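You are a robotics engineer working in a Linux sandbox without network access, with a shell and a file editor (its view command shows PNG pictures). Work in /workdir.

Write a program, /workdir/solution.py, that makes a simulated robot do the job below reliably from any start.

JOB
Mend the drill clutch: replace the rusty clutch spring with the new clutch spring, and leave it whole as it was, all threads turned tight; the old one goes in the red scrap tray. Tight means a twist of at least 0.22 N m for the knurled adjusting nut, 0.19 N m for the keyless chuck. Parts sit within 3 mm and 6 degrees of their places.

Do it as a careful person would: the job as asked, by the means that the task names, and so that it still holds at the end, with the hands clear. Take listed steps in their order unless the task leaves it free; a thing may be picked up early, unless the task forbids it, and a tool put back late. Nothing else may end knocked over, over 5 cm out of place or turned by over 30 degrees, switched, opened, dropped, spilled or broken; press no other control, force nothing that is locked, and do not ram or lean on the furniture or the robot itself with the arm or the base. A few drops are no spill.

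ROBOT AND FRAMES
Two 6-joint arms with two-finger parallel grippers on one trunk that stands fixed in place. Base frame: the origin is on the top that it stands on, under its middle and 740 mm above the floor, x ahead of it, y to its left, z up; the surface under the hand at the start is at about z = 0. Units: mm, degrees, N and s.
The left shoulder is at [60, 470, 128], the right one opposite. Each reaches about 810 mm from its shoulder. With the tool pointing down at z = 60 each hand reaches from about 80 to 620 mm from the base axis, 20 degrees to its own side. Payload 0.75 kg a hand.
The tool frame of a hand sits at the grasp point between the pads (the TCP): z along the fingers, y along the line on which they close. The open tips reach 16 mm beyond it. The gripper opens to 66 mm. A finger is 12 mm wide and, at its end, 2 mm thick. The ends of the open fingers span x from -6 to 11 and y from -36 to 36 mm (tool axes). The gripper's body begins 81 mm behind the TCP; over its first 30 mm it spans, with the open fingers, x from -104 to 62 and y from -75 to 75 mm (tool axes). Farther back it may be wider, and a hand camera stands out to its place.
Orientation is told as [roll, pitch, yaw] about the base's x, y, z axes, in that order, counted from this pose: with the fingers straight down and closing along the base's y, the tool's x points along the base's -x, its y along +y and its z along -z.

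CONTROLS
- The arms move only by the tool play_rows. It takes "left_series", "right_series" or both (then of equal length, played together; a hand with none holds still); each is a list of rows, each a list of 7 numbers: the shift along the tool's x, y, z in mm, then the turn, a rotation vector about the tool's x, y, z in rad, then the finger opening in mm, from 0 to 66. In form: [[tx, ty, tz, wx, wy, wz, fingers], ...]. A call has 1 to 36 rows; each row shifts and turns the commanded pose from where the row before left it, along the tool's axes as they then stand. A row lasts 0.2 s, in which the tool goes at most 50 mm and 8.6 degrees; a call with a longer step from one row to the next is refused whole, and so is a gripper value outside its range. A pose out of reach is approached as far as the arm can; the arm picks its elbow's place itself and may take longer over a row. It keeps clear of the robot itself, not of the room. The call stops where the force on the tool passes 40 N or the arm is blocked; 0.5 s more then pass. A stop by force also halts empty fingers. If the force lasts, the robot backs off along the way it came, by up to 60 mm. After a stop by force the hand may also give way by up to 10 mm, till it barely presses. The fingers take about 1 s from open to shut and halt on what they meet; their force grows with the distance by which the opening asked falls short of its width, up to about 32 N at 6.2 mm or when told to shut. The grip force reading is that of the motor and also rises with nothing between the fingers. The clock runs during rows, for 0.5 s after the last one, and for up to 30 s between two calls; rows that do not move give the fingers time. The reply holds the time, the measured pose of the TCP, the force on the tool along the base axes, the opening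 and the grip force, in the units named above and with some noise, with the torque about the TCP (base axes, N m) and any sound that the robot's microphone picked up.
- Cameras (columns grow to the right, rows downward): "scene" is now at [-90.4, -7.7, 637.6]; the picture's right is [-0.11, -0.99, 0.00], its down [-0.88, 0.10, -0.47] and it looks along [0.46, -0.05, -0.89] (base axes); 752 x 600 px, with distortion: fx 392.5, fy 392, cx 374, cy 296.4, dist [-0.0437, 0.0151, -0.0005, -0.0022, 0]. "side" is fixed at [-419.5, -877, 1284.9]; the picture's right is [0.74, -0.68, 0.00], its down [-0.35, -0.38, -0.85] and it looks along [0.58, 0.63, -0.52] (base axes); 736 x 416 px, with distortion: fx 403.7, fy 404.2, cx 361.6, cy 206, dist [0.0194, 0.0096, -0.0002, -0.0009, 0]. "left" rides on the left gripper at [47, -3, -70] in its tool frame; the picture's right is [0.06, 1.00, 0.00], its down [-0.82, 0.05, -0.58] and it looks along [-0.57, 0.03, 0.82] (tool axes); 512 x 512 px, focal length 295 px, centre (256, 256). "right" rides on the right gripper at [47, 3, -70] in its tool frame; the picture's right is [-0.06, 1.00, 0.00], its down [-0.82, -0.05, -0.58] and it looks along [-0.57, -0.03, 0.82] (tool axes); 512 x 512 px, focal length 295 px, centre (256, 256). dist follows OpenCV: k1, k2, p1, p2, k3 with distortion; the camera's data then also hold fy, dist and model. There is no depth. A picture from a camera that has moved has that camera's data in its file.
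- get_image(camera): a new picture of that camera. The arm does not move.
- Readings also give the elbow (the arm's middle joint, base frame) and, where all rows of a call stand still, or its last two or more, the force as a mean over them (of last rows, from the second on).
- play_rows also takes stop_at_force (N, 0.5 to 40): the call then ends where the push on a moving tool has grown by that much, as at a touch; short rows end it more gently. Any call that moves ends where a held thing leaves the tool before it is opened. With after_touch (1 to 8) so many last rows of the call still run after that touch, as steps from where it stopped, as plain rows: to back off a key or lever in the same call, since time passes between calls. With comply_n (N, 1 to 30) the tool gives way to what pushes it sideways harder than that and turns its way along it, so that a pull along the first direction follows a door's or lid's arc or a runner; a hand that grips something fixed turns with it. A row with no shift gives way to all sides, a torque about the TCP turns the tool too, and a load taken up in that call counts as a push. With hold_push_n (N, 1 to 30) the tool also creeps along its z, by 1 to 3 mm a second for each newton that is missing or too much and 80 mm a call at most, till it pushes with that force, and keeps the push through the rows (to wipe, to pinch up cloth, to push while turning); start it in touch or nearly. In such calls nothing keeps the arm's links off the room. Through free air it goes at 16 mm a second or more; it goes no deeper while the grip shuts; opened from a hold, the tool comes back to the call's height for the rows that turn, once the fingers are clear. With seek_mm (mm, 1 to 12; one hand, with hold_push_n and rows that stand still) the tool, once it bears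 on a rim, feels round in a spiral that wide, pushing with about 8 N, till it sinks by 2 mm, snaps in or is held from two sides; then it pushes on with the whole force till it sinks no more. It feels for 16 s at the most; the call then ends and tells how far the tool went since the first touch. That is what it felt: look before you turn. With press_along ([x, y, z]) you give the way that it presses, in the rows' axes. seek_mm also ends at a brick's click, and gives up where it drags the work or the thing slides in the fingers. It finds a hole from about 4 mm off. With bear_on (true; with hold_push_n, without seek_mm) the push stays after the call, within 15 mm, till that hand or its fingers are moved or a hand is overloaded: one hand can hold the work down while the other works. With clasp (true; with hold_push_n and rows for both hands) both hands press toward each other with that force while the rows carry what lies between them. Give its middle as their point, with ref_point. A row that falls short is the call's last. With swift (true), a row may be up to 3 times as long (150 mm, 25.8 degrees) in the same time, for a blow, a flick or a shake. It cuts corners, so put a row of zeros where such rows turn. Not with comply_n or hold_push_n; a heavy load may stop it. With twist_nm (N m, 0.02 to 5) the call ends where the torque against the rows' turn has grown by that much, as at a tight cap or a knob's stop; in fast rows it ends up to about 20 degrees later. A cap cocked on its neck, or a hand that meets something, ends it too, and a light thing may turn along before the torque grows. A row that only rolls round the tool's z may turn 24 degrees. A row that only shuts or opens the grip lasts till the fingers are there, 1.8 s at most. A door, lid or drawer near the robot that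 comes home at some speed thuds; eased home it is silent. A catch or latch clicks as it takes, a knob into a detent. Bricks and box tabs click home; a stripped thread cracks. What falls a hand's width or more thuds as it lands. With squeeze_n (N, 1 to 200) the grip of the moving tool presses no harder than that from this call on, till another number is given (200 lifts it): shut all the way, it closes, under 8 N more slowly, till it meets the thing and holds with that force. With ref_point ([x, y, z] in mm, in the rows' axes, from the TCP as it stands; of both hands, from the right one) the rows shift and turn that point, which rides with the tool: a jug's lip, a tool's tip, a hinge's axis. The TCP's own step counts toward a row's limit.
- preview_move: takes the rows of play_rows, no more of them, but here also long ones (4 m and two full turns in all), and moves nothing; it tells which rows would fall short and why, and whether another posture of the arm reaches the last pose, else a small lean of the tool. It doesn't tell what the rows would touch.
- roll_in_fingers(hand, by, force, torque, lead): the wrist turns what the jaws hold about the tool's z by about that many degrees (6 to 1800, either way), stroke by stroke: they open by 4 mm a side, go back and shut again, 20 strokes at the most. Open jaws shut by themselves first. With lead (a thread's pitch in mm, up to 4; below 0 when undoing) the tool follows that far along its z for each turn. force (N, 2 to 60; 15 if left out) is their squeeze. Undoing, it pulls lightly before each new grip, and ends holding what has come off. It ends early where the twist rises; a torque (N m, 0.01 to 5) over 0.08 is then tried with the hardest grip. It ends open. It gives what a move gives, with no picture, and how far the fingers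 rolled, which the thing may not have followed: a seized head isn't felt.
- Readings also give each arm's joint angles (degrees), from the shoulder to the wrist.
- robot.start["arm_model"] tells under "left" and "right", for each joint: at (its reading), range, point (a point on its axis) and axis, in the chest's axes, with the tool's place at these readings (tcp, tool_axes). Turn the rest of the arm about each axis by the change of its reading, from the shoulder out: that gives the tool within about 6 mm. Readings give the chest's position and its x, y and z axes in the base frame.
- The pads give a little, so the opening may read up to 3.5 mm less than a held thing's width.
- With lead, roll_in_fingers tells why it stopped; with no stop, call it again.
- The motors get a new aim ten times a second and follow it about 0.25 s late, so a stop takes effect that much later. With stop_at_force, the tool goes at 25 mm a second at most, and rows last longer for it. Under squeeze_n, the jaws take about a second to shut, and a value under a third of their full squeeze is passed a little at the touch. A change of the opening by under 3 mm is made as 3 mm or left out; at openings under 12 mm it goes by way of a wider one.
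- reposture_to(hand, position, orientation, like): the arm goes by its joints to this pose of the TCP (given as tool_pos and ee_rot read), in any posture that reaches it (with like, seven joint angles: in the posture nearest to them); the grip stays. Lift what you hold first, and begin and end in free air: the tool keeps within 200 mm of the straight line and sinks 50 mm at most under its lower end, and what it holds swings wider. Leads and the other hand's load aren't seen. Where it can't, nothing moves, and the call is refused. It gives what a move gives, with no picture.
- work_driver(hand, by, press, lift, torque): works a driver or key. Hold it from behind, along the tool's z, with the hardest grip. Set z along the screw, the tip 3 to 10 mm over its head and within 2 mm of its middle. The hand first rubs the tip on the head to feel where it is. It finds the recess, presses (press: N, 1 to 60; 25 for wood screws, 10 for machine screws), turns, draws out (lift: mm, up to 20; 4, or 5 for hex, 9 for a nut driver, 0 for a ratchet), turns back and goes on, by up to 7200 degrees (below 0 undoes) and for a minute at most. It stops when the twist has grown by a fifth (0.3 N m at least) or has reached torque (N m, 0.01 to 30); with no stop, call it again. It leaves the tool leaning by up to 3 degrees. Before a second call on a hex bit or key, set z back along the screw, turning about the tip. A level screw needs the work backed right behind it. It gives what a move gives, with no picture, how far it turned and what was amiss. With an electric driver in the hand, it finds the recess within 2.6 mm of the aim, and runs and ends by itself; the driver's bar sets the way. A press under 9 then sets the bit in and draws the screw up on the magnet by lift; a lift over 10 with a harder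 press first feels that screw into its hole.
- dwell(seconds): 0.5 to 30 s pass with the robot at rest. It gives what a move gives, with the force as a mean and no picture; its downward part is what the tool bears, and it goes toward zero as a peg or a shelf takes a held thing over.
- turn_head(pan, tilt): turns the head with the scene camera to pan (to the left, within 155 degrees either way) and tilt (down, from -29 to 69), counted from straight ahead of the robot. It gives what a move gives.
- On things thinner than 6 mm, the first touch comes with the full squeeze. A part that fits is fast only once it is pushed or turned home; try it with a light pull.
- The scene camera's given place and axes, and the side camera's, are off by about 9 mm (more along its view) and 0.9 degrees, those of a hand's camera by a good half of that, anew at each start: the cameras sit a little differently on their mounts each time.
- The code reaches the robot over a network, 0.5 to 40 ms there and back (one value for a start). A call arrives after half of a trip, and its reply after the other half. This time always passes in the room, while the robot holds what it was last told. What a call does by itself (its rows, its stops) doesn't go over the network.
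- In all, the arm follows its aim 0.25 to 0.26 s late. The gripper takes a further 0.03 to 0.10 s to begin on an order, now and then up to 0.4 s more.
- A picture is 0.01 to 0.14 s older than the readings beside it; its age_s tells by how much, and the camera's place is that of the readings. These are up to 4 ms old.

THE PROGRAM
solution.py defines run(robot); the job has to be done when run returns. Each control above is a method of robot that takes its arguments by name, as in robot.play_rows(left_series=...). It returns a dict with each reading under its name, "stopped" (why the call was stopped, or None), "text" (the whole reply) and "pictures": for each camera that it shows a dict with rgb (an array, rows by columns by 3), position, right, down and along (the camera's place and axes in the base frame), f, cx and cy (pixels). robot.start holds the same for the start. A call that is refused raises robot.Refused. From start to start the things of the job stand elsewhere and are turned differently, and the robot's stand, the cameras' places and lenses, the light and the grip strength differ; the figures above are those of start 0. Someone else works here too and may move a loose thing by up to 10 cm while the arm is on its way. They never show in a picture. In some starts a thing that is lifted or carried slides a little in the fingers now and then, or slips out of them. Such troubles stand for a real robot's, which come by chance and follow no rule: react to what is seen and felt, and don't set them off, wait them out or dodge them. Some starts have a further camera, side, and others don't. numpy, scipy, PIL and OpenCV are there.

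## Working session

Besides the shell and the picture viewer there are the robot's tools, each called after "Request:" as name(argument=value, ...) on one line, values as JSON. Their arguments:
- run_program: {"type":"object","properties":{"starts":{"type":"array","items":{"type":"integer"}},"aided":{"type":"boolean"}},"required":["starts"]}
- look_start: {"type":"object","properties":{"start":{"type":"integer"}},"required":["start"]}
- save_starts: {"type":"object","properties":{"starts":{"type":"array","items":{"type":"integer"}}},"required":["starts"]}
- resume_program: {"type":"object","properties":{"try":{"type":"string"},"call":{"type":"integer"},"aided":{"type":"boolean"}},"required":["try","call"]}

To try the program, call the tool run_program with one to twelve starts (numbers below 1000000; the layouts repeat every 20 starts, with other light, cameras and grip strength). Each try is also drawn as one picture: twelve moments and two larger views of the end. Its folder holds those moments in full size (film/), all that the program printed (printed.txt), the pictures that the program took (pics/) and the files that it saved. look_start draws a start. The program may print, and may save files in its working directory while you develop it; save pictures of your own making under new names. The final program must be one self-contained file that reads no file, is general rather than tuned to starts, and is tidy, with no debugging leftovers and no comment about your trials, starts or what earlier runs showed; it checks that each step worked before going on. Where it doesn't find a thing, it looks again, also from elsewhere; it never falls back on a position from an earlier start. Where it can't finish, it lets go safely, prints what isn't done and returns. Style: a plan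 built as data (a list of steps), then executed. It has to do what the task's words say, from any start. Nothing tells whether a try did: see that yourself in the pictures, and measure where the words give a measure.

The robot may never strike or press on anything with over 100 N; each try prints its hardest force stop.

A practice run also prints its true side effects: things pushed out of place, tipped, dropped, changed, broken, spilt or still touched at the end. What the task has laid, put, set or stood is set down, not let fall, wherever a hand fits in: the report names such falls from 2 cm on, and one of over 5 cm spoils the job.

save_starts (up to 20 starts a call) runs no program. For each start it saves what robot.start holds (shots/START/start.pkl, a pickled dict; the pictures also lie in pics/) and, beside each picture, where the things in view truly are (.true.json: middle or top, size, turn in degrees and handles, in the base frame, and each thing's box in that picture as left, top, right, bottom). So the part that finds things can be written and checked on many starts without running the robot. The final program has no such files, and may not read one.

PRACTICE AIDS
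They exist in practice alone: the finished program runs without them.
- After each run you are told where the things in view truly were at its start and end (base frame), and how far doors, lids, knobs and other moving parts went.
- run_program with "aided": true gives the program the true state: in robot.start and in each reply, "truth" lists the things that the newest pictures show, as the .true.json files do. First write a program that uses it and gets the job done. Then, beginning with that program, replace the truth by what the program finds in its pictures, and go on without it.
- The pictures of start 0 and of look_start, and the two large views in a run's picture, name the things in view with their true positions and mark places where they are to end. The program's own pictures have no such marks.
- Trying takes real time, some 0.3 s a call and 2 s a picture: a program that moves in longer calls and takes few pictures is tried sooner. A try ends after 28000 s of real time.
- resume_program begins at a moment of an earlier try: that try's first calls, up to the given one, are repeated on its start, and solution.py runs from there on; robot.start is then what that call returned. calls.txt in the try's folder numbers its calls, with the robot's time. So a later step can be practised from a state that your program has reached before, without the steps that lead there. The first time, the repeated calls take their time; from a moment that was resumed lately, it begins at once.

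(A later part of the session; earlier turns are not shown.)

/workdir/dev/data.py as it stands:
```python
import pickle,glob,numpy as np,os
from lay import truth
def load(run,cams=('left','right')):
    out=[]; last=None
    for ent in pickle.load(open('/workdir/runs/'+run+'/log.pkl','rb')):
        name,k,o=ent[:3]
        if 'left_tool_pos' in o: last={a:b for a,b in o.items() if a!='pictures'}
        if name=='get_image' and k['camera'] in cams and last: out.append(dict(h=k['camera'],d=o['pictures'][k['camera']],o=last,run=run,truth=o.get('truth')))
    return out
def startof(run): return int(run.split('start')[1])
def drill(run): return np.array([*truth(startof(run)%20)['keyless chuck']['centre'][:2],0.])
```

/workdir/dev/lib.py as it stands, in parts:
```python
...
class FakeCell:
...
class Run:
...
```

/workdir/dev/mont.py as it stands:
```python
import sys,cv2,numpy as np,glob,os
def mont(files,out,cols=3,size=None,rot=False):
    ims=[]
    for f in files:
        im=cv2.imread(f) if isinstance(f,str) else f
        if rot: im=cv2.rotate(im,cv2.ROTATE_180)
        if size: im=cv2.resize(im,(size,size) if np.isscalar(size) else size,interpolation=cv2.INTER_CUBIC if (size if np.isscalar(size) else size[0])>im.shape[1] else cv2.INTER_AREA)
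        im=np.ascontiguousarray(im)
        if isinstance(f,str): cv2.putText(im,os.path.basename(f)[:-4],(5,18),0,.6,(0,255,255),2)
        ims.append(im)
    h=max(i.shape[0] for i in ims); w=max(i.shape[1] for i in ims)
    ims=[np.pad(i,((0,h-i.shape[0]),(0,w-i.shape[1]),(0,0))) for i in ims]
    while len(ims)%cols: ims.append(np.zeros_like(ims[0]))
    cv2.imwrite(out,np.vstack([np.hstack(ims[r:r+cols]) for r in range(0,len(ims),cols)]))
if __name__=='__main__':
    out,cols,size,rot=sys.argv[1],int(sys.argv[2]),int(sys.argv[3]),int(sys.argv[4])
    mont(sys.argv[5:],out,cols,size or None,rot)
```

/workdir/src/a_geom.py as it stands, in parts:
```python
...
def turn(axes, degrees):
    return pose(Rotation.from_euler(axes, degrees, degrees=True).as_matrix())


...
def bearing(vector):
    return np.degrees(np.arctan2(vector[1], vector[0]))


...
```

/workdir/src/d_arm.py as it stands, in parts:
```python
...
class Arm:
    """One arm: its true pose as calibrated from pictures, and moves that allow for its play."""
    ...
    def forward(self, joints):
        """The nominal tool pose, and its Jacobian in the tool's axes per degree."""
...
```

```bash
cd /workdir; cat > dev/an16.py <<'EOF'
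import pickle,glob,numpy as np,sys
np.set_printoptions(precision=2,suppress=True,linewidth=200,sign=' ')
D=pickle.load(open('/workdir/dev/fr_%s.pkl'%sys.argv[1],'rb'))
for d in D:
    if int(sys.argv[2])<=d['call']<=int(sys.argv[3]) and d['by']!='fingers':
        J=[1,2,4]
        print(d['call'],d['side'][0],d['by'][:4],d['top'][0][:6].ljust(6),'%2d'%d['rows'],'p%d'%d['push'],'%3.0f'%d['far'],'q',d['after'][J].round(0),'%4.0f'%d['after'][5],'moved',(d['after']-d['before'])[J],'aim-q',(d['aim']-d['after'])[J],'sag',d['sag'][J],(d['part'] or '')[:3],'S' if d['stop'] else '')
EOF
python3 dev/an16.py 022_start13 20 125
```

```text
21 r roll regrip  9 p0 519 q [  38.   38.  105.] -160 moved [-0.18  1.12 -0.66] aim-q [-1.34 -1.12  0.31] sag [ 0.15 -0.28  0.09]  
22 r move settle  1 p0 516 q [  36.   39.  104.] -160 moved [-1.25  0.67 -0.27] aim-q [-1.67 -0.63 -0.  ] sag [-0.01 -0.42  0.18]  
23 r move settle  1 p0 518 q [  37.   39.  104.] -159 moved [ 0.51 -0.28 -0.04] aim-q [-0.09 -1.24  0.27] sag [ 0.16 -0.46  0.18]  
25 r roll turn_p 17 p0 518 q [  37.   39.  104.]  160 moved [-0.27  0.28 -0.25] aim-q [-0.76 -1.36  0.76] sag [ 0.15 -0.41  0.2 ]  
27 r roll regrip 17 p0 518 q [  37.   38.  105.] -160 moved [ 0.29 -1.66  1.32] aim-q [-0.7  -0.6   0.08] sag [ 0.15 -0.41  0.2 ]  
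28 r move settle  1 p0 517 q [  37.   39.  104.] -160 moved [-0.12  1.32 -0.73] aim-q [-0.93 -0.64  0.21] sag [ 0.31 -0.22  0.12]  
30 r roll turn_p 17 p0 518 q [  38.   38.  106.]  160 moved [ 0.74 -1.56  1.19] aim-q [-1.33 -0.27 -0.25] sag [ 0.35 -0.34  0.23]  
32 r roll regrip 17 p0 518 q [  37.   38.  105.] -160 moved [-0.03 -0.33  0.14] aim-q [-0.86 -0.88  0.23] sag [ 0.35 -0.34  0.23]  
34 r roll turn_p 17 p0 518 q [  38.   36.  107.]  160 moved [ 0.68 -1.48  1.14] aim-q [-1.38  0.07 -0.57] sag [ 0.33 -0.33  0.21]  
36 r roll regrip 17 p0 518 q [  38.   38.  105.] -160 moved [-0.28  1.5  -0.89] aim-q [-1.14 -1.37  0.53] sag [ 0.33 -0.33  0.21]  
37 r move settle  1 p0 516 q [  37.   37.  106.] -160 moved [-0.49 -0.57  0.87] aim-q [-2.12  0.09 -0.5 ] sag [ 0.18 -0.57  0.35]  
38 r move settle  1 p0 517 q [  37.   37.  106.] -160 moved [-0.17 -0.13 -0.33] aim-q [-2.01  0.48 -0.72] sag [ 0.12 -0.31  0.04]  
40 r roll turn_p 17 p0 518 q [  37.   37.  106.]  159 moved [ 0.04 -0.23  0.18] aim-q [-0.82 -0.17 -0.08] sag [ 0.12  0.   -0.15]  
42 r roll regrip 17 p0 518 q [  38.   36.  106.] -160 moved [ 0.55 -1.27  0.71] aim-q [-1.03  0.35 -0.59] sag [ 0.12  0.   -0.15]  
43 r move settle  1 p0 518 q [  37.   38.  105.] -160 moved [-0.53  2.13 -1.29] aim-q [-1.82 -0.2  -0.08] sag [ 0.13  0.46 -0.39]  
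45 r roll turn_p 17 p0 518 q [  37.   37.  106.]  160 moved [ 0.41 -0.91  0.62] aim-q [-1.06 -0.29 -0.08] sag [ 0.2   0.26 -0.21]  
46 r move unscre  4 p0 518 q [  39.   33.  108.]  160 moved [ 1.46 -3.69  2.51] aim-q [-0.3  -0.99  0.31] sag [ 0.2   0.26 -0.21]  
47 r move lift_o  2 p0 518 q [  39.   32.  109.]  160 moved [ 0.16 -1.67  0.94] aim-q [-1.76 -0.99  0.41] sag [ 0.2   0.26 -0.21] chu 
48 r move travel 34 p0 328 q [   2.  118.   61.]   -3 moved [-36.52  86.14 -48.62] aim-q [-0.01 -0.04 -0.64] sag [ 0.2   0.26 -0.21] chu 
50 r move set_do  5 p0 333 q [   8.  119.   55.]   -2 moved [ 5.51  0.97 -5.18] aim-q [ 0.4  -0.59 -0.22] sag [ 0.2   0.26 -0.21] chu 
51 r move set_do  4 p2 331 q [   9.  119.   55.]   -2 moved [ 0.64  0.46 -0.71] aim-q [ 1.03 -0.33 -1.21] sag [ 0.2   0.26 -0.21] chu 
52 r move set_do  2 p5 331 q [   9.  119.   55.]   -2 moved [ 0.  0.  0.] aim-q [ 1.3  -0.7  -1.21] sag [ 0.2   0.26 -0.21] chu 
53 r rela set_do  1 p0 331 q [   9.  119.   55.]   -2 moved [ 0. -0.  0.] aim-q [-0.51 -0.18 -0.17] sag [ 0.2   0.26 -0.21] chu 
55 r move set_do  7 p0 328 q [   0.  112.   70.]   -2 moved [-8.39 -7.18 15.78] aim-q [-0.97 -1.03  0.1 ] sag [ 0.2   0.26 -0.21]  
58 r move travel 13 p0 522 q [  40.   32.  108.]   -2 moved [ 39.94 -80.09  37.96] aim-q [-0.   -1.43  0.55] sag [ 0.2   0.26 -0.21]  
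60 r move settle  1 p0 521 q [  40.   31.  109.]   -3 moved [-0.09 -1.04  0.73] aim-q [-2.09  0.06 -0.29] sag [ 0.2   0.26 -0.21]  
61 r move reach_  6 p0 521 q [ 36.  51.  94.]   -3 moved [ -4.32  19.95 -15.23] aim-q [-1.71 -0.58  0.14] sag [ 0.15  0.55 -0.34]  
63 r move settle  1 p0 521 q [ 36.  50.  94.]   -2 moved [ 0.4  -0.55  0.44] aim-q [-0.3  -0.78  0.12] sag [ 0.15  0.55 -0.34]  
64 r move settle  1 p0 522 q [ 36.  50.  95.]   -2 moved [-0.03 -0.55  0.27] aim-q [-2.3  -0.33 -0.21] sag [ 0.07  0.45 -0.28]  
65 r move settle  1 p0 521 q [ 36.  50.  95.]   -2 moved [-0.33  0.54 -0.11] aim-q [-2.05  0.16 -0.37] sag [-0.01  0.54 -0.32]  
66 r move settle  1 p0 522 q [ 36.  50.  94.]   -2 moved [-0.02  0.06 -0.55] aim-q [-0.05 -0.95  0.26] sag [ 0.03  0.44 -0.32]  
68 r move lift_o  9 p0 520 q [  39.   33.  108.]   -2 moved [  3.49 -17.64  14.25] aim-q [ 0.84 -2.99  1.35] sag [ 0.08  0.31 -0.13] col 
69 r move travel 18 p0 451 q [ 24.  89.  68.]   -2 moved [-15.45  56.13 -40.49] aim-q [-0.13 -0.35  0.21] sag [ 0.08  0.31 -0.13] col 
71 r move set_do  4 p0 450 q [ 27.  91.  63.]   -2 moved [ 3.04  2.   -4.44] aim-q [ 0.05 -0.48  0.19] sag [ 0.08  0.31 -0.13] col 
72 r move set_do  2 p2 451 q [ 28.  91.  63.]   -2 moved [ 0.79  0.03 -0.62] aim-q [ 0.31 -0.55 -0.56] sag [ 0.08  0.31 -0.13] col 
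73 r rela set_do  1 p0 451 q [ 28.  91.  63.]   -2 moved [ 0.01 -0.02  0.01] aim-q [-0.94 -0.18 -0.1 ] sag [ 0.08  0.31 -0.13] col 
75 r move set_do  5 p0 450 q [ 23.  86.  72.]   -2 moved [-4.51 -4.6   9.41] aim-q [-1.88 -0.74  0.04] sag [ 0.08  0.31 -0.13]  
78 r move travel 17 p0 518 q [  39.   34.  108.]   -2 moved [ 15.96 -52.32  36.07] aim-q [-0.05 -1.09  0.08] sag [ 0.08  0.31 -0.13]  
80 r move settle  1 p0 519 q [  39.   35.  107.]   -2 moved [ 0.08  0.54 -0.71] aim-q [-0.09 -1.7   0.56] sag [ 0.08  0.31 -0.13]  
81 r move reach_  4 p0 519 q [ 35.  47.  98.]   -3 moved [-3.29 12.36 -9.37] aim-q [-1.8  -0.44 -0.  ] sag [ 0.09 -0.03  0.11]  
83 r move settle  1 p0 519 q [ 36.  47.  98.]   -2 moved [ 0.15 -0.16 -0.  ] aim-q [-0.09 -1.12  0.23] sag [ 0.09 -0.03  0.11]  
85 r roll regrip  9 p0 518 q [ 36.  47.  98.] -159 moved [-0.19  1.08 -0.52] aim-q [-1.43 -0.81  0.28] sag [ 0.1  -0.05  0.12]  
86 r move settle  1 p0 516 q [ 34.  48.  97.] -160 moved [-1.43  0.94 -0.42] aim-q [-1.5  -0.74  0.18] sag [-0.07 -0.15  0.18]  
87 r move settle  1 p0 517 q [ 35.  48.  97.] -160 moved [ 0.37 -0.49  0.25] aim-q [ 0.3  -1.36  0.34] sag [ 0.17 -0.33  0.24]  
89 r roll turn_p 17 p0 518 q [ 35.  48.  98.]  160 moved [-0.31  0.31 -0.3 ] aim-q [-0.61 -1.09  0.52] sag [ 0.29 -0.33  0.21]  
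91 r roll regrip 17 p0 518 q [ 35.  47.  98.] -159 moved [ 0.1  -0.91  0.92] aim-q [-0.35 -0.85  0.18] sag [ 0.29 -0.33  0.21]  
92 r move settle  1 p0 517 q [ 35.  48.  97.] -160 moved [ 0.19  1.47 -0.93] aim-q [ 0.42 -1.34  0.64] sag [ 0.56 -0.31  0.18]  
93 r move settle  1 p0 517 q [ 35.  47.  98.] -160 moved [ 0.34 -1.54  1.17] aim-q [-0.17 -1.03  0.18] sag [ 0.59 -0.6   0.41]  
95 r roll turn_p 17 p0 518 q [ 35.  47.  98.]  160 moved [-0.33  0.26 -0.3 ] aim-q [-0.61 -0.98  0.34] sag [ 0.49 -0.39  0.23]  
97 r roll regrip 17 p0 518 q [ 35.  47.  98.] -159 moved [ 0.03 -0.49  0.19] aim-q [-0.25 -1.33  0.65] sag [ 0.49 -0.39  0.23]  
98 r move settle  1 p0 517 q [ 36.  47.  98.] -160 moved [ 0.61 -0.09  0.44] aim-q [-0.06 -0.57  0.35] sag [ 0.6  -0.58  0.42]  
99 r move settle  1 p0 517 q [ 35.  47.  98.] -160 moved [-0.29  0.14  0.02] aim-q [-1.86 -0.53 -0.13] sag [ 0.44 -0.51  0.33]  
101 r roll turn_p 17 p0 516 q [ 35.  47.  99.]  160 moved [-0.05 -0.2   0.21] aim-q [-0.73 -1.33  0.25] sag [ 0.38 -0.48  0.23]  
103 r roll regrip 17 p0 518 q [ 35.  46.  98.] -159 moved [-0.05 -0.34 -0.4 ] aim-q [-0.3  -1.23  0.57] sag [ 0.38 -0.48  0.23]  
104 r move settle  1 p0 517 q [ 35.  46.  99.] -160 moved [ 0.48  0.2   0.28] aim-q [ 0.12 -0.56  0.31] sag [ 0.6  -0.58  0.38]  
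106 r roll turn_p 17 p0 516 q [ 35.  47.  99.]  160 moved [ 0.08 -0.59  0.43] aim-q [-0.87 -1.77  0.54] sag [ 0.51 -0.54  0.32]  
108 r roll regrip 17 p0 518 q [ 35.  46.  99.] -159 moved [-0.13 -0.78  0.42] aim-q [-0.59 -1.23  0.54] sag [ 0.51 -0.54  0.32]  
109 r move settle  1 p0 516 q [ 35.  47.  99.] -160 moved [-0.44  1.02 -0.29] aim-q [-1.36 -1.33  0.68] sag [ 0.55 -0.6   0.41]  
111 r roll turn_p 17 p0 517 q [ 35.  46.  99.]  160 moved [ 0.37 -0.96  0.6 ] aim-q [-0.49 -1.41  0.54] sag [ 0.6 -0.6  0.5]  
113 r roll regrip 17 p0 518 q [  35.   45.  100.] -159 moved [ 0.07 -0.67  0.27] aim-q [-0.28 -1.18  0.49] sag [ 0.6 -0.6  0.5]  
114 r move settle  1 p0 517 q [ 35.  46.  99.] -160 moved [-0.11  0.98 -0.53] aim-q [-0.4  -1.19  0.55] sag [ 0.6  -0.6   0.47]  
116 r roll turn_p 17 p0 516 q [  35.   46.  100.]  160 moved [ 0.17 -0.58  0.4 ] aim-q [-0.5  -1.72  0.78] sag [ 0.6  -0.6   0.57]  
118 r roll regrip 17 p0 517 q [  35.   45.  100.] -159 moved [ 0.07 -1.05  0.49] aim-q [-0.14 -1.4   0.54] sag [ 0.6  -0.6   0.57]  
119 r move settle  1 p0 518 q [  36.   45.  100.] -159 moved [ 0.53  0.37 -0.36] aim-q [-0.   -0.78  0.42] sag [ 0.6  -0.6   0.53]  
120 r move settle  1 p0 517 q [  35.   45.  100.] -160 moved [-0.87  0.23 -0.15] aim-q [-1.19 -1.78  0.89] sag [ 0.46 -0.6   0.56]  
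122 r roll turn_p 17 p0 517 q [  35.   45.  100.]  160 moved [ 0.25 -0.61  0.29] aim-q [-0.25 -1.28  0.7 ] sag [ 0.6 -0.6  0.6]  
123 r move unscre  4 p0 516 q [  36.   42.  102.]  160 moved [ 0.87 -2.58  2.34] aim-q [ 0.1  -1.83  0.74] sag [ 0.6 -0.6  0.6]  
124 r move lift_o  4 p0 515 q [  37.   37.  107.]  160 moved [ 1.15 -5.37  4.22] aim-q [ 0.74 -3.2   1.51] sag [ 0.6 -0.6  0.6] adj 
125 r move travel 33 p0 492 q [  30.   50.  101.]  149 moved [-7.52 13.08 -5.35] aim-q [-32.65  76.5  -43.55] sag [ 0.6 -0.6  0.6] adj S
```

```bash
cd /workdir; cat > dev/an17.py <<'EOF'
from lib import *
np.set_printoptions(precision=1,suppress=True,linewidth=200,sign=' ',formatter={'float':lambda x:'%5.1f'%x})
R=Run(sys.argv[1]); D=pickle.load(open('/workdir/dev/fr_%s.pkl'%sys.argv[1],'rb'))
arms={s:Arm(FakeCell(R.start),s) for s in('left','right')}
last={}
for d in D:
    a=arms[d['side']]; T=a.forward(d['after'])[0]; A=a.forward(d['aim'])[0]; B=a.forward(d['before'])[0]
    F=turn('z',-bearing(T[:3,3]-a.shoulder))[:3,:3]
    if int(sys.argv[2])<=d['call']<=int(sys.argv[3]):
        e=d['aim']-d['after']
        print(d['call'],d['side'][0],d['by'][:4],d['top'][0][:6].ljust(6),'%2d'%d['rows'],'p%-2d'%d['push'],'%3.0f %3.0f'%(d['far'],T[2,3]),'%4.0f'%d['after'][5],'moved',F@(T-B)[:3,3],'q-aim',F@(T-A)[:3,3],'pitch %.1f'%(e[1]+e[2]+e[4]),'F',F@np.array(d['force']),(d['part'] or '')[:3],'S' if d['stop'] else '')
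EOF
cd dev; python3 an17.py 022_start13 5 90
```

```text
6 r move travel 10 p0  229 304    0 moved [122.6 -199.7  -0.4] q-aim [ -2.1  -1.8  -4.7] pitch -1.1 F [ -4.7   0.6  -6.7]  
8 r move travel 15 p0  361 304   29 moved [167.7 122.0  -0.0] q-aim [ -2.0  -0.3  -5.6] pitch -1.1 F [ -8.8  -0.2  -7.3]  
10 r move travel 11 p0  432 308  -32 moved [ 70.9   0.7   4.5] q-aim [ -0.0  -0.1  -6.2] pitch -1.1 F [-13.3   0.4  -9.7]  
12 r fing open_f  1 p0  433 309  -32 moved [  0.5   0.4   0.9] q-aim [  0.5   0.2  -5.3] pitch -1.0 F [-12.9  -0.8 -10.2]  
13 r move travel  9 p0  516 268   -2 moved [ 83.8   9.7 -41.3] q-aim [ -0.2  -1.5  -3.9] pitch -0.3 F [ -0.1   1.2   3.5]  
15 r move reach_  7 p0  519 204   -2 moved [  3.0   0.9 -64.2] q-aim [ -0.2  -0.3  -4.6] pitch -0.6 F [ -8.6   0.5  -2.6]  
17 r move settle  1 p0  518 209   -3 moved [ -1.0   0.1   5.1] q-aim [  1.2  -0.2 -20.3] pitch -2.7 F [ 17.4  -0.2   3.4]  
18 r move settle  1 p0  519 204   -3 moved [  0.4  -0.0  -5.1] q-aim [ -1.2  -0.4  -4.0] pitch -0.6 F [ -6.4  -0.2  -0.7]  
19 r move settle  1 p0  519 206   -3 moved [  0.1  -0.5   2.2] q-aim [ -1.5  -1.0  -7.4] pitch -1.1 F [-17.5  -0.3  -6.8]  
20 r fing open_f  1 p0  519 206   -3 moved [  0.1   0.0   0.2] q-aim [ -1.4  -0.9  -7.2] pitch -1.1 F [-18.1  -0.1  -6.8]  
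21 r roll regrip  9 p0  519 202 -160 moved [ -0.4   0.2  -4.1] q-aim [  0.7  -0.6 -17.8] pitch -2.1 F [ 21.5   0.2   5.8]  
22 r move settle  1 p0  516 210 -160 moved [ -2.2   0.0   7.9] q-aim [  1.3   0.4 -18.2] pitch -2.3 F [ 21.8  -0.3   8.1]  
23 r move settle  1 p0  518 207 -159 moved [  1.5  -0.3  -3.2] q-aim [ -1.6   0.4  -7.1] pitch -1.1 F [-16.8   0.8  -7.1]  
24 r fing close_  1 p0  518 207 -160 moved [  0.2   0.3   0.1] q-aim [ -1.4   0.7  -7.0] pitch -1.1 F [ -2.1  -0.1   1.9]  
25 r roll turn_p 17 p0  518 208  160 moved [ -0.1   0.4   1.0] q-aim [  1.0   0.2 -13.7] pitch -1.4 F [ -1.3   0.2  -3.8]  
26 r fing open_f  1 p0  519 206  160 moved [  0.7  -0.5  -1.4] q-aim [  1.6  -0.3 -15.1] pitch -1.3 F [ 12.6   0.1   6.3]  
27 r roll regrip 17 p0  518 212 -160 moved [ -0.7   0.5   5.8] q-aim [  0.2  -0.2  -9.3] pitch -1.2 F [  9.2   0.2   5.0]  
28 r move settle  1 p0  517 207 -160 moved [ -0.5  -0.4  -5.6] q-aim [  0.8   1.7 -11.6] pitch -1.4 F [ 15.4   1.1   5.7]  
29 r fing close_  1 p0  517 206 -160 moved [ -0.2  -0.1  -0.7] q-aim [  0.6   1.6 -12.3] pitch -1.5 F [  6.2   0.2   0.9]  
30 r roll turn_p 17 p0  518 207  160 moved [  0.3   0.6   1.2] q-aim [  0.6   0.4 -13.4] pitch -1.8 F [  2.2   0.2  -1.2]  
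31 r fing open_f  1 p0  518 206  160 moved [  0.4  -0.1  -0.7] q-aim [  1.0   0.2 -14.1] pitch -1.7 F [ 18.5   0.2   7.0]  
32 r roll regrip 17 p0  518 208 -160 moved [  0.1  -0.5   1.9] q-aim [  0.3  -0.6 -12.2] pitch -1.5 F [ 13.9   0.3   4.4]  
33 r fing close_  1 p0  518 208 -160 moved [ -0.1   0.3  -0.0] q-aim [  0.2  -0.4 -12.2] pitch -1.5 F [ -2.8  -0.1   0.0]  
34 r roll turn_p 17 p0  518 210  160 moved [  0.1   0.2   1.3] q-aim [  0.3  -0.4 -12.1] pitch -1.9 F [ 12.3  -0.3   7.9]  
35 r fing open_f  1 p0  519 209  160 moved [  0.9  -0.0  -0.1] q-aim [  1.2  -0.4 -12.2] pitch -1.6 F [ 16.0  -0.1   6.7]  
36 r roll regrip 17 p0  518 204 -160 moved [ -0.5  -0.1  -5.0] q-aim [  0.7  -0.5 -17.2] pitch -2.0 F [ 18.3  -0.6   4.5]  
37 r move settle  1 p0  516 212 -160 moved [ -2.5  -0.1   7.3] q-aim [  1.9   1.0 -18.7] pitch -2.5 F [ 19.7   1.1   5.2]  
38 r move settle  1 p0  517 214 -160 moved [  1.2   0.1   2.2] q-aim [  1.7   0.7 -15.7] pitch -2.3 F [  9.5  -0.4   0.3]  
39 r fing close_  1 p0  518 214 -160 moved [  0.8  -0.2  -0.0] q-aim [  2.5   0.5 -15.7] pitch -1.9 F [ 10.8   1.1  -0.8]  
40 r roll turn_p 17 p0  518 215  159 moved [ -0.0   0.1   0.8] q-aim [  0.7  -0.1  -8.2] pitch -1.1 F [-10.0  -0.4  -1.3]  
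41 r fing open_f  1 p0  517 214  159 moved [ -0.5   0.1  -0.8] q-aim [  0.2   0.0  -9.0] pitch -1.3 F [-14.2  -0.3  -7.7]  
42 r roll regrip 17 p0  518 215 -160 moved [  0.9  -0.2   1.5] q-aim [  0.3  -0.6  -7.6] pitch -1.3 F [ 10.5  -0.6   6.7]  
43 r move settle  1 p0  518 209 -160 moved [ -0.7   0.0  -6.0] q-aim [  2.2   0.0 -17.4] pitch -2.1 F [ 18.1  -0.3   5.1]  
44 r fing close_  1 p0  517 210 -160 moved [ -0.2  -0.2   0.1] q-aim [  1.9  -0.2 -17.3] pitch -2.1 F [  2.1   0.7  -0.7]  
45 r roll turn_p 17 p0  518 211  160 moved [  0.4   1.1   0.9] q-aim [  0.8   0.5 -11.0] pitch -1.4 F [ -5.4   0.7  -4.2]  
46 r move unscre  4 p0  518 216  160 moved [  0.8  -0.2   5.3] q-aim [ -0.3  -0.6  -7.6] pitch -1.0 F [-19.1  -0.3  -9.7]  
47 r move lift_o  2 p0  518 223  160 moved [  0.0  -1.0   6.8] q-aim [  3.0  -1.2 -20.8] pitch -2.3 F [ -2.0  -0.3  -6.2] chu 
48 r move travel 34 p0  328  74   -3 moved [-177.5 115.4 -149.0] q-aim [ -2.5  -0.3  -0.2] pitch -0.7 F [  1.0   0.6   2.0] chu 
50 r move set_do  5 p0  333  37   -2 moved [  4.9  -0.4 -36.4] q-aim [ -4.0  -0.5  -0.0] pitch -0.4 F [  0.3  -0.8   1.8] chu 
51 r move set_do  4 p2  331  31   -2 moved [ -1.7   0.1  -5.7] q-aim [ -4.7  -1.3   4.9] pitch -0.5 F [ -7.4  -0.6  24.4] chu 
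52 r move set_do  2 p5  331  31   -2 moved [  0.0   0.0   0.0] q-aim [ -6.7  -1.3   5.0] pitch -0.6 F [-17.6  -1.0  23.4] chu 
53 r rela set_do  1 p0  331  31   -2 moved [  0.0  -0.1   0.0] q-aim [ -2.7  -0.4  -3.7] pitch -0.9 F [  6.7   0.3   1.1] chu 
54 r fing open_f  1 p0  331  31   -2 moved [ -0.1  -0.0  -0.0] q-aim [ -2.8  -0.4  -3.7] pitch -0.9 F [  2.7   0.2   0.6]  
55 r move set_do  7 p0  328 114   -2 moved [ -2.9  -1.6  82.4] q-aim [ -5.3  -0.8 -10.5] pitch -1.9 F [  1.6   0.1  -6.5]  
57 r fing open_f  1 p0  328 115   -2 moved [  0.1  -0.2   1.0] q-aim [ -5.2  -1.0  -9.5] pitch -1.7 F [  2.0   0.8  -4.0]  
58 r move travel 13 p0  522 212   -2 moved [202.0 -72.2  97.1] q-aim [ -0.7  -1.3  -7.1] pitch -0.9 F [-18.6  -0.4  -7.6]  
60 r move settle  1 p0  521 218   -3 moved [ -0.8   2.6   6.0] q-aim [  2.7  -2.9 -18.6] pitch -2.3 F [ 21.5  -0.9   6.6]  
61 r move reach_  6 p0  521 155   -3 moved [ -0.6   0.1 -62.6] q-aim [ -0.2  -0.7 -18.6] pitch -2.1 F [ 20.1   0.4   4.1]  
63 r move settle  1 p0  521 155   -2 moved [  0.4  -0.1  -0.8] q-aim [ -1.8  -0.2  -6.8] pitch -1.0 F [-12.7   0.1  -3.0]  
64 r move settle  1 p0  522 158   -2 moved [  0.7  -0.9   3.1] q-aim [ -0.1  -1.2 -22.7] pitch -2.8 F [  3.1   0.2  -4.8]  
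65 r move settle  1 p0  521 158   -2 moved [ -1.5   0.1   0.2] q-aim [  0.6  -3.3 -17.8] pitch -2.3 F [ 19.8   0.2   4.2]  
66 r move settle  1 p0  522 158   -2 moved [  1.7   1.6  -0.2] q-aim [ -2.0  -2.0  -5.4] pitch -0.7 F [ -2.1  -0.4   2.3]  
67 r fing close_  1 p0  522 158   -2 moved [  0.0  -0.3  -0.1] q-aim [ -1.9  -2.3  -5.5] pitch -0.7 F [ -4.0  -0.1   2.5]  
68 r move lift_o  9 p0  520 216   -2 moved [ -2.1  -0.3  58.6] q-aim [ -1.9  -0.3  -7.1] pitch -0.8 F [-19.8   0.4  -9.5] col 
69 r move travel 18 p0  451  63   -2 moved [ 23.8 -297.4 -152.7] q-aim [ -1.3  -0.6  -2.7] pitch -0.3 F [  1.8  -0.2   3.5] col 
71 r move set_do  4 p0  450  30   -2 moved [ -0.3   0.1 -33.5] q-aim [ -2.1   0.1  -1.8] pitch -0.2 F [  0.4   1.1   2.8] col 
72 r move set_do  2 p2  451  24   -2 moved [  0.6   0.0  -6.4] q-aim [ -4.7   0.2  -0.1] pitch -0.8 F [ -7.3   1.4   9.7] col 
73 r rela set_do  1 p0  451  24   -2 moved [  0.1  -0.0  -0.0] q-aim [ -3.1  -0.8  -8.3] pitch -1.2 F [  5.8   0.7   2.9] col 
74 r fing open_f  1 p0  451  24   -2 moved [  0.2  -0.0   0.1] q-aim [ -2.9  -0.8  -8.2] pitch -1.1 F [  2.5  -0.5   1.0]  
75 r move set_do  5 p0  450  82   -2 moved [ -1.0  -1.8  57.9] q-aim [ -4.9  -1.6 -18.6] pitch -2.6 F [  1.3  -0.6  -5.8]  
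77 r fing open_f  1 p0  451  84   -2 moved [  0.5   0.1   2.2] q-aim [ -4.4  -1.5 -16.4] pitch -2.3 F [  7.6  -0.2  -2.1]  
78 r move travel 17 p0  518 214   -2 moved [150.0 260.4 130.4] q-aim [ -1.7  -0.1  -5.9] pitch -1.1 F [-18.7   0.1  -8.1]  
80 r move settle  1 p0  519 211   -2 moved [  1.5  -3.5  -3.4] q-aim [ -1.2   0.3  -9.3] pitch -1.2 F [ 11.9   0.2   5.5]  
81 r move reach_  4 p0  519 177   -3 moved [ -0.7   1.7 -33.3] q-aim [  0.7  -2.4 -18.6] pitch -2.2 F [ 21.9  -1.0   5.1]  
83 r move settle  1 p0  519 177   -2 moved [  0.6  -0.1  -0.5] q-aim [ -2.2   0.1  -6.6] pitch -1.0 F [-16.2   1.0  -5.5]  
84 r fing open_f  1 p0  520 177   -2 moved [  0.5  -0.2  -0.4] q-aim [ -1.7  -0.1  -7.0] pitch -1.1 F [-18.0  -0.1  -6.2]  
85 r roll regrip  9 p0  518 173 -159 moved [ -1.4  -0.2  -3.9] q-aim [  0.1  -1.3 -17.1] pitch -2.0 F [ 20.3  -0.5   5.1]  
86 r move settle  1 p0  516 181 -160 moved [ -2.4  -0.7   8.1] q-aim [  0.2  -0.8 -17.4] pitch -2.1 F [ 21.1  -0.1   5.1]  
87 r move settle  1 p0  517 180 -160 moved [  0.9   0.5  -0.8] q-aim [ -2.8  -2.0  -4.3] pitch -0.7 F [-12.1  -0.5  -1.7]  
88 r fing close_  1 p0  518 179 -160 moved [  0.8  -0.2  -1.1] q-aim [ -2.0  -2.2  -5.4] pitch -0.9 F [-18.0  -0.2   0.1]  
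89 r roll turn_p 17 p0  518 180  160 moved [ -0.1   0.6   1.2] q-aim [ -0.5  -0.7 -11.2] pitch -1.2 F [  6.5  -0.5   2.6]  
90 r fing open_f  1 p0  518 180  160 moved [  0.7  -0.2  -0.1] q-aim [  0.1  -0.9 -11.3] pitch -0.9 F [  9.9  -0.6   5.0]  
```

```bash
cd /workdir; cat > dev/an18.py <<'EOF'
from lib import *
def load_all(name):
    R=Run(name); D=pickle.load(open('/workdir/dev/fr_%s.pkl'%name,'rb'))
    arms={s:Arm(FakeCell(R.start),s) for s in('left','right')}
    for d in D:
        a=arms[d['side']]; o=R.log[d['call']-1][2]; T,J=a.forward(d['after']); r=T[:3,:3]
        w=np.r_[r.T@o[d['side']+'_force'],1000*(r.T@o[d['side']+'_torque'])]
        d['tau']=np.degrees(J.T@w)/1000; d['arm']=a; d['T']=T; d['J']=J; d['o']=o; d['k']=R.log[d['call']-1][1]
    return D
if __name__=='__main__':
    np.set_printoptions(precision=1,suppress=True,linewidth=200,sign=' ',formatter={'float':lambda x:'%5.2f'%x})
    D=load_all(sys.argv[1])
    for d in D:
        if int(sys.argv[2])<=d['call']<=int(sys.argv[3]):
            print(d['call'],d['side'][0],d['by'][:4],d['top'][0][:6].ljust(6),'%2d'%d['rows'],'p%-2d'%d['push'],'%3.0f %3.0f'%(d['far'],d['T'][2,3]),'moved',np.clip(d['after']-d['before'],-9,9)[:5],'tau',d['tau'][:5],'aim-q',(d['aim']-d['after'])[:5],(d['part'] or '')[:3],'S' if d['stop'] else '')
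EOF
cd dev; python3 an18.py 022_start13 5 90
```

```text
6 r move travel 10 p0  229 304 moved [-9.00  0.65 -0.44  0.20  0.07] tau [ 0.09  0.84  2.63  0.06  1.04] aim-q [ 0.46 -0.09 -0.86 -0.02 -0.16]  
8 r move travel 15 p0  361 304 moved [ 9.00  9.00 -9.00 -0.18  0.58] tau [-0.08  0.81  2.87 -0.05  1.44] aim-q [ 0.04 -0.04 -1.05  0.01  0.00]  
10 r move travel 11 p0  432 308 moved [-0.05  9.00 -9.00  0.05  8.23] tau [ 0.20  1.59  3.52  0.16  2.43] aim-q [-0.04 -0.32 -0.79  0.14  0.01]  
12 r fing open_f  1 p0  433 309 moved [ 0.01  0.21 -0.52  0.09  0.26] tau [-0.38  1.78  3.52 -0.20  2.27] aim-q [-0.05 -0.53 -0.27  0.05 -0.25]  
13 r move travel  9 p0  516 268 moved [ 1.19  9.00 -9.00  0.09 -7.09] tau [ 0.67 -1.98 -1.19  0.28 -0.22] aim-q [ 0.15  0.54 -1.78  0.04  0.98]  
15 r move reach_  7 p0  519 204 moved [ 0.10  3.59  6.26 -0.01 -2.04] tau [ 0.28  0.49  1.62  0.15  1.51] aim-q [-0.01 -0.30 -0.37  0.12  0.04]  
17 r move settle  1 p0  518 209 moved [-0.02 -0.43 -0.23  0.08  0.27] tau [-0.10 -0.16 -2.88 -0.16 -3.26] aim-q [-0.04 -1.97 -0.50  0.17 -0.25]  
18 r move settle  1 p0  519 204 moved [-0.00 -0.09  1.16  0.01 -0.88] tau [-0.09 -0.29  0.85 -0.03  1.12] aim-q [ 0.06  0.11 -0.99 -0.06  0.30]  
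19 r move settle  1 p0  519 206 moved [-0.02  0.28 -0.94 -0.11  0.66] tau [-0.12  1.88  3.82  0.06  3.19] aim-q [ 0.10 -0.08 -1.33  0.01  0.34]  
20 r fing open_f  1 p0  519 206 moved [ 0.00  0.06 -0.15 -0.00  0.09] tau [ 0.04  1.81  3.88  0.14  3.30] aim-q [ 0.10 -0.14 -1.18  0.01  0.25]  
21 r roll regrip  9 p0  519 202 moved [-0.00 -0.18  1.12  0.06 -0.66] tau [ 0.13 -1.14 -4.13  0.04 -4.00] aim-q [ 0.05 -1.34 -1.12  0.04  0.31]  
22 r move settle  1 p0  516 210 moved [ 0.01 -1.25  0.67 -0.01 -0.27] tau [-0.16 -2.12 -4.79 -0.19 -4.08] aim-q [-0.11 -1.67 -0.63  0.18 -0.00]  
23 r move settle  1 p0  518 207 moved [-0.13  0.51 -0.28  0.26 -0.04] tau [ 0.34  2.11  3.94  0.12  3.13] aim-q [-0.03 -0.09 -1.24 -0.03  0.27]  
24 r fing close_  1 p0  518 207 moved [ 0.03  0.08 -0.17 -0.00  0.09] tau [-0.05 -1.13 -0.28  0.20  0.43] aim-q [-0.07 -0.17 -1.07 -0.03  0.18]  
25 r roll turn_p 17 p0  518 208 moved [ 0.04 -0.27  0.28  0.00 -0.25] tau [-0.04  1.52  0.92  0.41 -0.08] aim-q [ 0.07 -0.76 -1.36 -0.24  0.76]  
26 r fing open_f  1 p0  519 206 moved [-0.04 -0.01  0.30 -0.03 -0.38] tau [ 0.04 -1.97 -3.12  0.02 -2.21] aim-q [ 0.11 -0.75 -1.65 -0.20  1.14]  
27 r roll regrip 17 p0  518 212 moved [ 0.11  0.29 -1.66 -0.16  1.32] tau [ 0.07 -1.49 -2.23 -0.06 -1.53] aim-q [ 0.05 -0.70 -0.60 -0.08  0.08]  
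28 r move settle  1 p0  517 207 moved [ 0.02 -0.12  1.32 -0.17 -0.73] tau [ 0.60 -1.47 -3.33  0.26 -2.81] aim-q [-0.21 -0.93 -0.64  0.06  0.21]  
29 r fing close_  1 p0  517 206 moved [ 0.00 -0.01  0.16 -0.03 -0.05] tau [ 0.08  0.13 -0.94  0.09 -1.13] aim-q [-0.22 -0.92 -0.79  0.10  0.26]  
30 r roll turn_p 17 p0  518 207 moved [-0.04  0.74 -1.56  0.26  1.19] tau [ 0.08  0.48 -0.25  0.01 -0.77] aim-q [-0.01 -1.33 -0.27 -0.07 -0.25]  
31 r fing open_f  1 p0  518 206 moved [-0.04 -0.10  0.32  0.06 -0.36] tau [ 0.10 -1.88 -4.01  0.03 -3.38] aim-q [ 0.02 -1.23 -0.59 -0.13  0.10]  
32 r roll regrip 17 p0  518 208 moved [ 0.03 -0.03 -0.33 -0.23  0.14] tau [ 0.17 -0.92 -2.72  0.10 -2.53] aim-q [ 0.04 -0.86 -0.88  0.07  0.23]  
33 r fing close_  1 p0  518 208 moved [ 0.03 -0.04  0.08  0.00 -0.03] tau [-0.04 -0.35  0.22  0.05  0.44] aim-q [ 0.02 -0.82 -0.95  0.07  0.25]  
34 r roll turn_p 17 p0  518 210 moved [-0.04  0.68 -1.48  0.16  1.14] tau [-0.19 -2.87 -3.49 -0.11 -2.22] aim-q [ 0.07 -1.38  0.07 -0.06 -0.57]  
35 r fing open_f  1 p0  519 209 moved [-0.01  0.03 -0.04  0.02 -0.22] tau [-0.09 -1.87 -3.50  0.03 -2.87] aim-q [ 0.08 -1.41  0.11 -0.08 -0.35]  
36 r roll regrip 17 p0  518 204 moved [ 0.04 -0.28  1.50 -0.13 -0.89] tau [-0.31 -0.72 -3.36 -0.09 -3.44] aim-q [ 0.04 -1.14 -1.37  0.05  0.53]  
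37 r move settle  1 p0  516 212 moved [-0.03 -0.49 -0.57  0.07  0.87] tau [ 0.56 -0.82 -3.62  0.12 -3.72] aim-q [-0.16 -2.12  0.09  0.13 -0.50]  
38 r move settle  1 p0  517 214 moved [ 0.01 -0.17 -0.13  0.02 -0.33] tau [-0.24  0.71 -1.15 -0.12 -1.84] aim-q [-0.05 -2.01  0.48 -0.06 -0.72]  
39 r fing close_  1 p0  518 214 moved [-0.03 -0.14  0.26  0.01 -0.43] tau [ 0.58  1.55 -0.83  0.22 -1.94] aim-q [-0.02 -1.87  0.22 -0.07 -0.29]  
40 r roll turn_p 17 p0  518 215 moved [-0.09  0.04 -0.23  0.27  0.18] tau [-0.27 -0.51  1.23  0.24  1.68] aim-q [ 0.12 -0.82 -0.17 -0.30 -0.08]  
41 r fing open_f  1 p0  517 214 moved [ 0.02  0.02  0.12 -0.02  0.08] tau [-0.20  2.48  3.62 -0.13  2.57] aim-q [ 0.10 -0.84 -0.28 -0.28 -0.16]  
42 r roll regrip 17 p0  518 215 moved [ 0.09  0.55 -1.27 -0.32  0.71] tau [-0.34 -2.27 -2.83 -0.24 -1.81] aim-q [ 0.06 -1.03  0.35  0.02 -0.59]  
43 r move settle  1 p0  518 209 moved [ 0.01 -0.53  2.13 -0.00 -1.29] tau [-0.15 -1.00 -3.51 -0.05 -3.44] aim-q [-0.04 -1.82 -0.20  0.11 -0.08]  
44 r fing close_  1 p0  517 210 moved [-0.02 -0.08  0.13  0.00 -0.04] tau [ 0.35  0.48 -0.12  0.15 -0.48] aim-q [-0.02 -1.74 -0.32  0.11 -0.04]  
45 r roll turn_p 17 p0  518 211 moved [ 0.10  0.41 -0.91  0.05  0.62] tau [ 0.35  1.42  1.54  0.25  0.76] aim-q [-0.06 -1.06 -0.29  0.01 -0.08]  
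46 r move unscre  4 p0  518 216 moved [-0.06  1.46 -3.69  0.10  2.51] tau [-0.15  3.07  4.54 -0.10  3.52] aim-q [ 0.09 -0.30 -0.99 -0.06  0.31]  
47 r move lift_o  2 p0  518 223 moved [-0.03  0.16 -1.67 -0.23  0.94] tau [-0.13  2.74  1.67  0.06  0.11] aim-q [ 0.16 -1.76 -0.99 -0.07  0.41] chu 
48 r move travel 34 p0  328  74 moved [ 9.00 -9.00  9.00  0.03 -9.00] tau [ 0.22 -0.44 -0.59  0.09  0.08] aim-q [-0.02 -0.01 -0.04  0.11 -0.64] chu 
50 r move set_do  5 p0  333  37 moved [-0.10  5.51  0.97 -0.02 -5.18] tau [-0.28 -0.31 -0.21 -0.10  0.27] aim-q [ 0.04  0.40 -0.59  0.09 -0.22] chu 
51 r move set_do  4 p2  331  31 moved [ 0.02  0.64  0.46  0.00 -0.71] tau [-0.21 -6.96 -2.28 -0.05  2.11] aim-q [ 0.15  1.03 -0.33  0.12 -1.21] chu 
52 r move set_do  2 p5  331  31 moved [ 0.00  0.00  0.00  0.00  0.00] tau [-0.28 -6.03  1.47 -0.11  3.75] aim-q [ 0.15  1.30 -0.70  0.14 -1.21] chu 
53 r rela set_do  1 p0  331  31 moved [-0.02  0.00 -0.00 -0.00  0.00] tau [ 0.07 -0.83 -2.65  0.04 -1.15] aim-q [ 0.05 -0.51 -0.18  0.03 -0.17] chu 
54 r fing open_f  1 p0  331  31 moved [-0.00 -0.02  0.02 -0.00 -0.01] tau [ 0.07 -0.38 -1.10 -0.00 -0.45] aim-q [ 0.06 -0.50 -0.21  0.03 -0.17]  
55 r move set_do  7 p0  328 114 moved [-0.15 -8.39 -7.18 -0.07  9.00] tau [ 0.06  1.81  0.93 -0.05 -0.69] aim-q [ 0.10 -0.97 -1.03  0.06  0.10]  
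57 r fing open_f  1 p0  328 115 moved [-0.03 -0.17 -0.00 -0.01 -0.02] tau [ 0.22  1.06  0.23  0.16 -0.66] aim-q [ 0.12 -0.80 -1.03  0.07  0.13]  
58 r move travel 13 p0  522 212 moved [-9.00  9.00 -9.00  0.06  9.00] tau [-0.24  2.13  3.87 -0.11  3.42] aim-q [ 0.12 -0.00 -1.43  0.05  0.55]  
60 r move settle  1 p0  521 218 moved [ 0.26 -0.09 -1.04  0.08  0.73] tau [-0.52 -1.26 -3.80 -0.29 -4.03] aim-q [ 0.23 -2.09  0.06  0.27 -0.29]  
61 r move reach_  6 p0  521 155 moved [ 0.01 -4.32  9.00  0.07 -9.00] tau [ 0.23 -1.25 -4.55  0.09 -3.68] aim-q [ 0.08 -1.71 -0.58  0.01  0.14]  
63 r move settle  1 p0  521 155 moved [ 0.02  0.40 -0.55 -0.09  0.44] tau [ 0.09  1.07  3.03 -0.05  2.36] aim-q [-0.01 -0.30 -0.78  0.09  0.12]  
64 r move settle  1 p0  522 158 moved [-0.13 -0.03 -0.55  0.09  0.27] tau [ 0.13  2.34  0.62 -0.01 -0.88] aim-q [ 0.03 -2.30 -0.33  0.26 -0.21]  
65 r move settle  1 p0  521 158 moved [ 0.01 -0.33  0.54  0.01 -0.11] tau [ 0.12 -1.42 -4.63  0.04 -3.78] aim-q [ 0.35 -2.05  0.16  0.03 -0.37]  
66 r move settle  1 p0  522 158 moved [ 0.18 -0.02  0.06 -0.02 -0.55] tau [-0.17 -0.99 -0.03  0.04  0.70] aim-q [ 0.21 -0.05 -0.95  0.03  0.26]  
67 r fing close_  1 p0  522 158 moved [-0.03  0.01  0.00 -0.00 -0.01] tau [-0.04 -1.47 -0.06 -0.19  0.76] aim-q [ 0.24 -0.06 -0.95  0.03  0.28]  
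68 r move lift_o  9 p0  520 216 moved [-0.07  3.49 -9.00  0.06  9.00] tau [ 0.20  2.93  4.54  0.06  3.67] aim-q [ 0.02  0.84 -2.99  0.02  1.35] col 
69 r move travel 18 p0  451  63 moved [-9.00 -9.00  9.00  0.09 -9.00] tau [-0.13 -1.39 -1.23 -0.02 -0.05] aim-q [ 0.06 -0.13 -0.35  0.03  0.21] col 
71 r move set_do  4 p0  450  30 moved [ 0.01  3.04  2.00 -0.00 -4.44] tau [ 0.51 -1.03 -0.61  0.20  0.19] aim-q [-0.02  0.05 -0.48  0.00  0.19] col 
72 r move set_do  2 p2  451  24 moved [-0.00  0.79  0.03  0.01 -0.62] tau [ 0.55 -3.21  0.38  0.17  1.90] aim-q [-0.03  0.31 -0.55 -0.00 -0.56] col 
73 r rela set_do  1 p0  451  24 moved [-0.01  0.01 -0.02 -0.00  0.01] tau [ 0.28 -1.62 -2.45  0.02 -0.85] aim-q [ 0.08 -0.94 -0.18  0.06 -0.10] col 
74 r fing open_f  1 p0  451  24 moved [-0.00 -0.03  0.03 -0.00 -0.10] tau [-0.24 -0.38 -0.78 -0.12 -0.16] aim-q [ 0.08 -0.91 -0.21  0.07 -0.00]  
75 r move set_do  5 p0  450  82 moved [-0.23 -4.51 -4.60  0.06  9.00] tau [-0.22  2.27  0.95 -0.19 -0.56] aim-q [ 0.21 -1.88 -0.74 -0.04  0.04]  
77 r fing open_f  1 p0  451  84 moved [-0.03 -0.24 -0.06  0.09 -0.00] tau [-0.03  0.88 -1.41 -0.12 -1.26] aim-q [ 0.24 -1.64 -0.68 -0.13  0.04]  
78 r move travel 17 p0  518 214 moved [ 9.00  9.00 -9.00 -0.21  9.00] tau [ 0.07  2.30  4.08  0.14  3.43] aim-q [ 0.04 -0.05 -1.09 -0.08  0.08]  
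80 r move settle  1 p0  519 211 moved [-0.31  0.08  0.54 -0.21 -0.71] tau [ 0.12 -1.65 -2.69  0.09 -2.13] aim-q [-0.03 -0.09 -1.70  0.01  0.56]  
81 r move reach_  4 p0  519 177 moved [ 0.19 -3.29  9.00  0.03 -9.00] tau [-0.59 -1.28 -4.75 -0.30 -4.10] aim-q [ 0.15 -1.80 -0.44  0.31 -0.00]  
83 r move settle  1 p0  519 177 moved [-0.08  0.15 -0.16  0.20 -0.00] tau [ 0.49  1.86  4.01  0.14  3.02] aim-q [-0.10 -0.09 -1.12  0.24  0.23]  
84 r fing open_f  1 p0  520 177 moved [-0.06  0.26 -0.38  0.10  0.21] tau [-0.07  2.05  4.41 -0.08  3.29] aim-q [-0.04 -0.35 -0.74  0.13  0.01]  
85 r roll regrip  9 p0  518 173 moved [-0.01 -0.19  1.08 -0.06 -0.52] tau [-0.25 -1.47 -4.56 -0.08 -3.77] aim-q [ 0.15 -1.43 -0.81 -0.03  0.28]  
86 r move settle  1 p0  516 181 moved [-0.01 -1.43  0.94 -0.19 -0.42] tau [-0.02 -1.22 -4.63  0.04 -3.92] aim-q [ 0.12 -1.50 -0.74 -0.08  0.18]  
87 r move settle  1 p0  517 180 moved [ 0.03  0.37 -0.49  0.06  0.25] tau [-0.26  0.30  2.51 -0.17  2.47] aim-q [ 0.11  0.30 -1.36  0.29  0.34]  
88 r fing close_  1 p0  518 179 moved [-0.03  0.46 -0.59  0.02  0.35] tau [-0.11 -1.37  2.46 -0.26  3.20] aim-q [ 0.14 -0.16 -0.77  0.27 -0.01]  
89 r roll turn_p 17 p0  518 180 moved [-0.01 -0.31  0.31  0.20 -0.30] tau [-0.29 -1.23 -2.04  0.14 -1.53] aim-q [ 0.12 -0.61 -1.09 -0.13  0.52]  
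90 r fing open_f  1 p0  518 180 moved [ 0.01 -0.10  0.20 -0.10 -0.38] tau [-0.30 -1.82 -2.83 -0.06 -1.73] aim-q [ 0.11 -0.51 -1.29 -0.02  0.90]  
```

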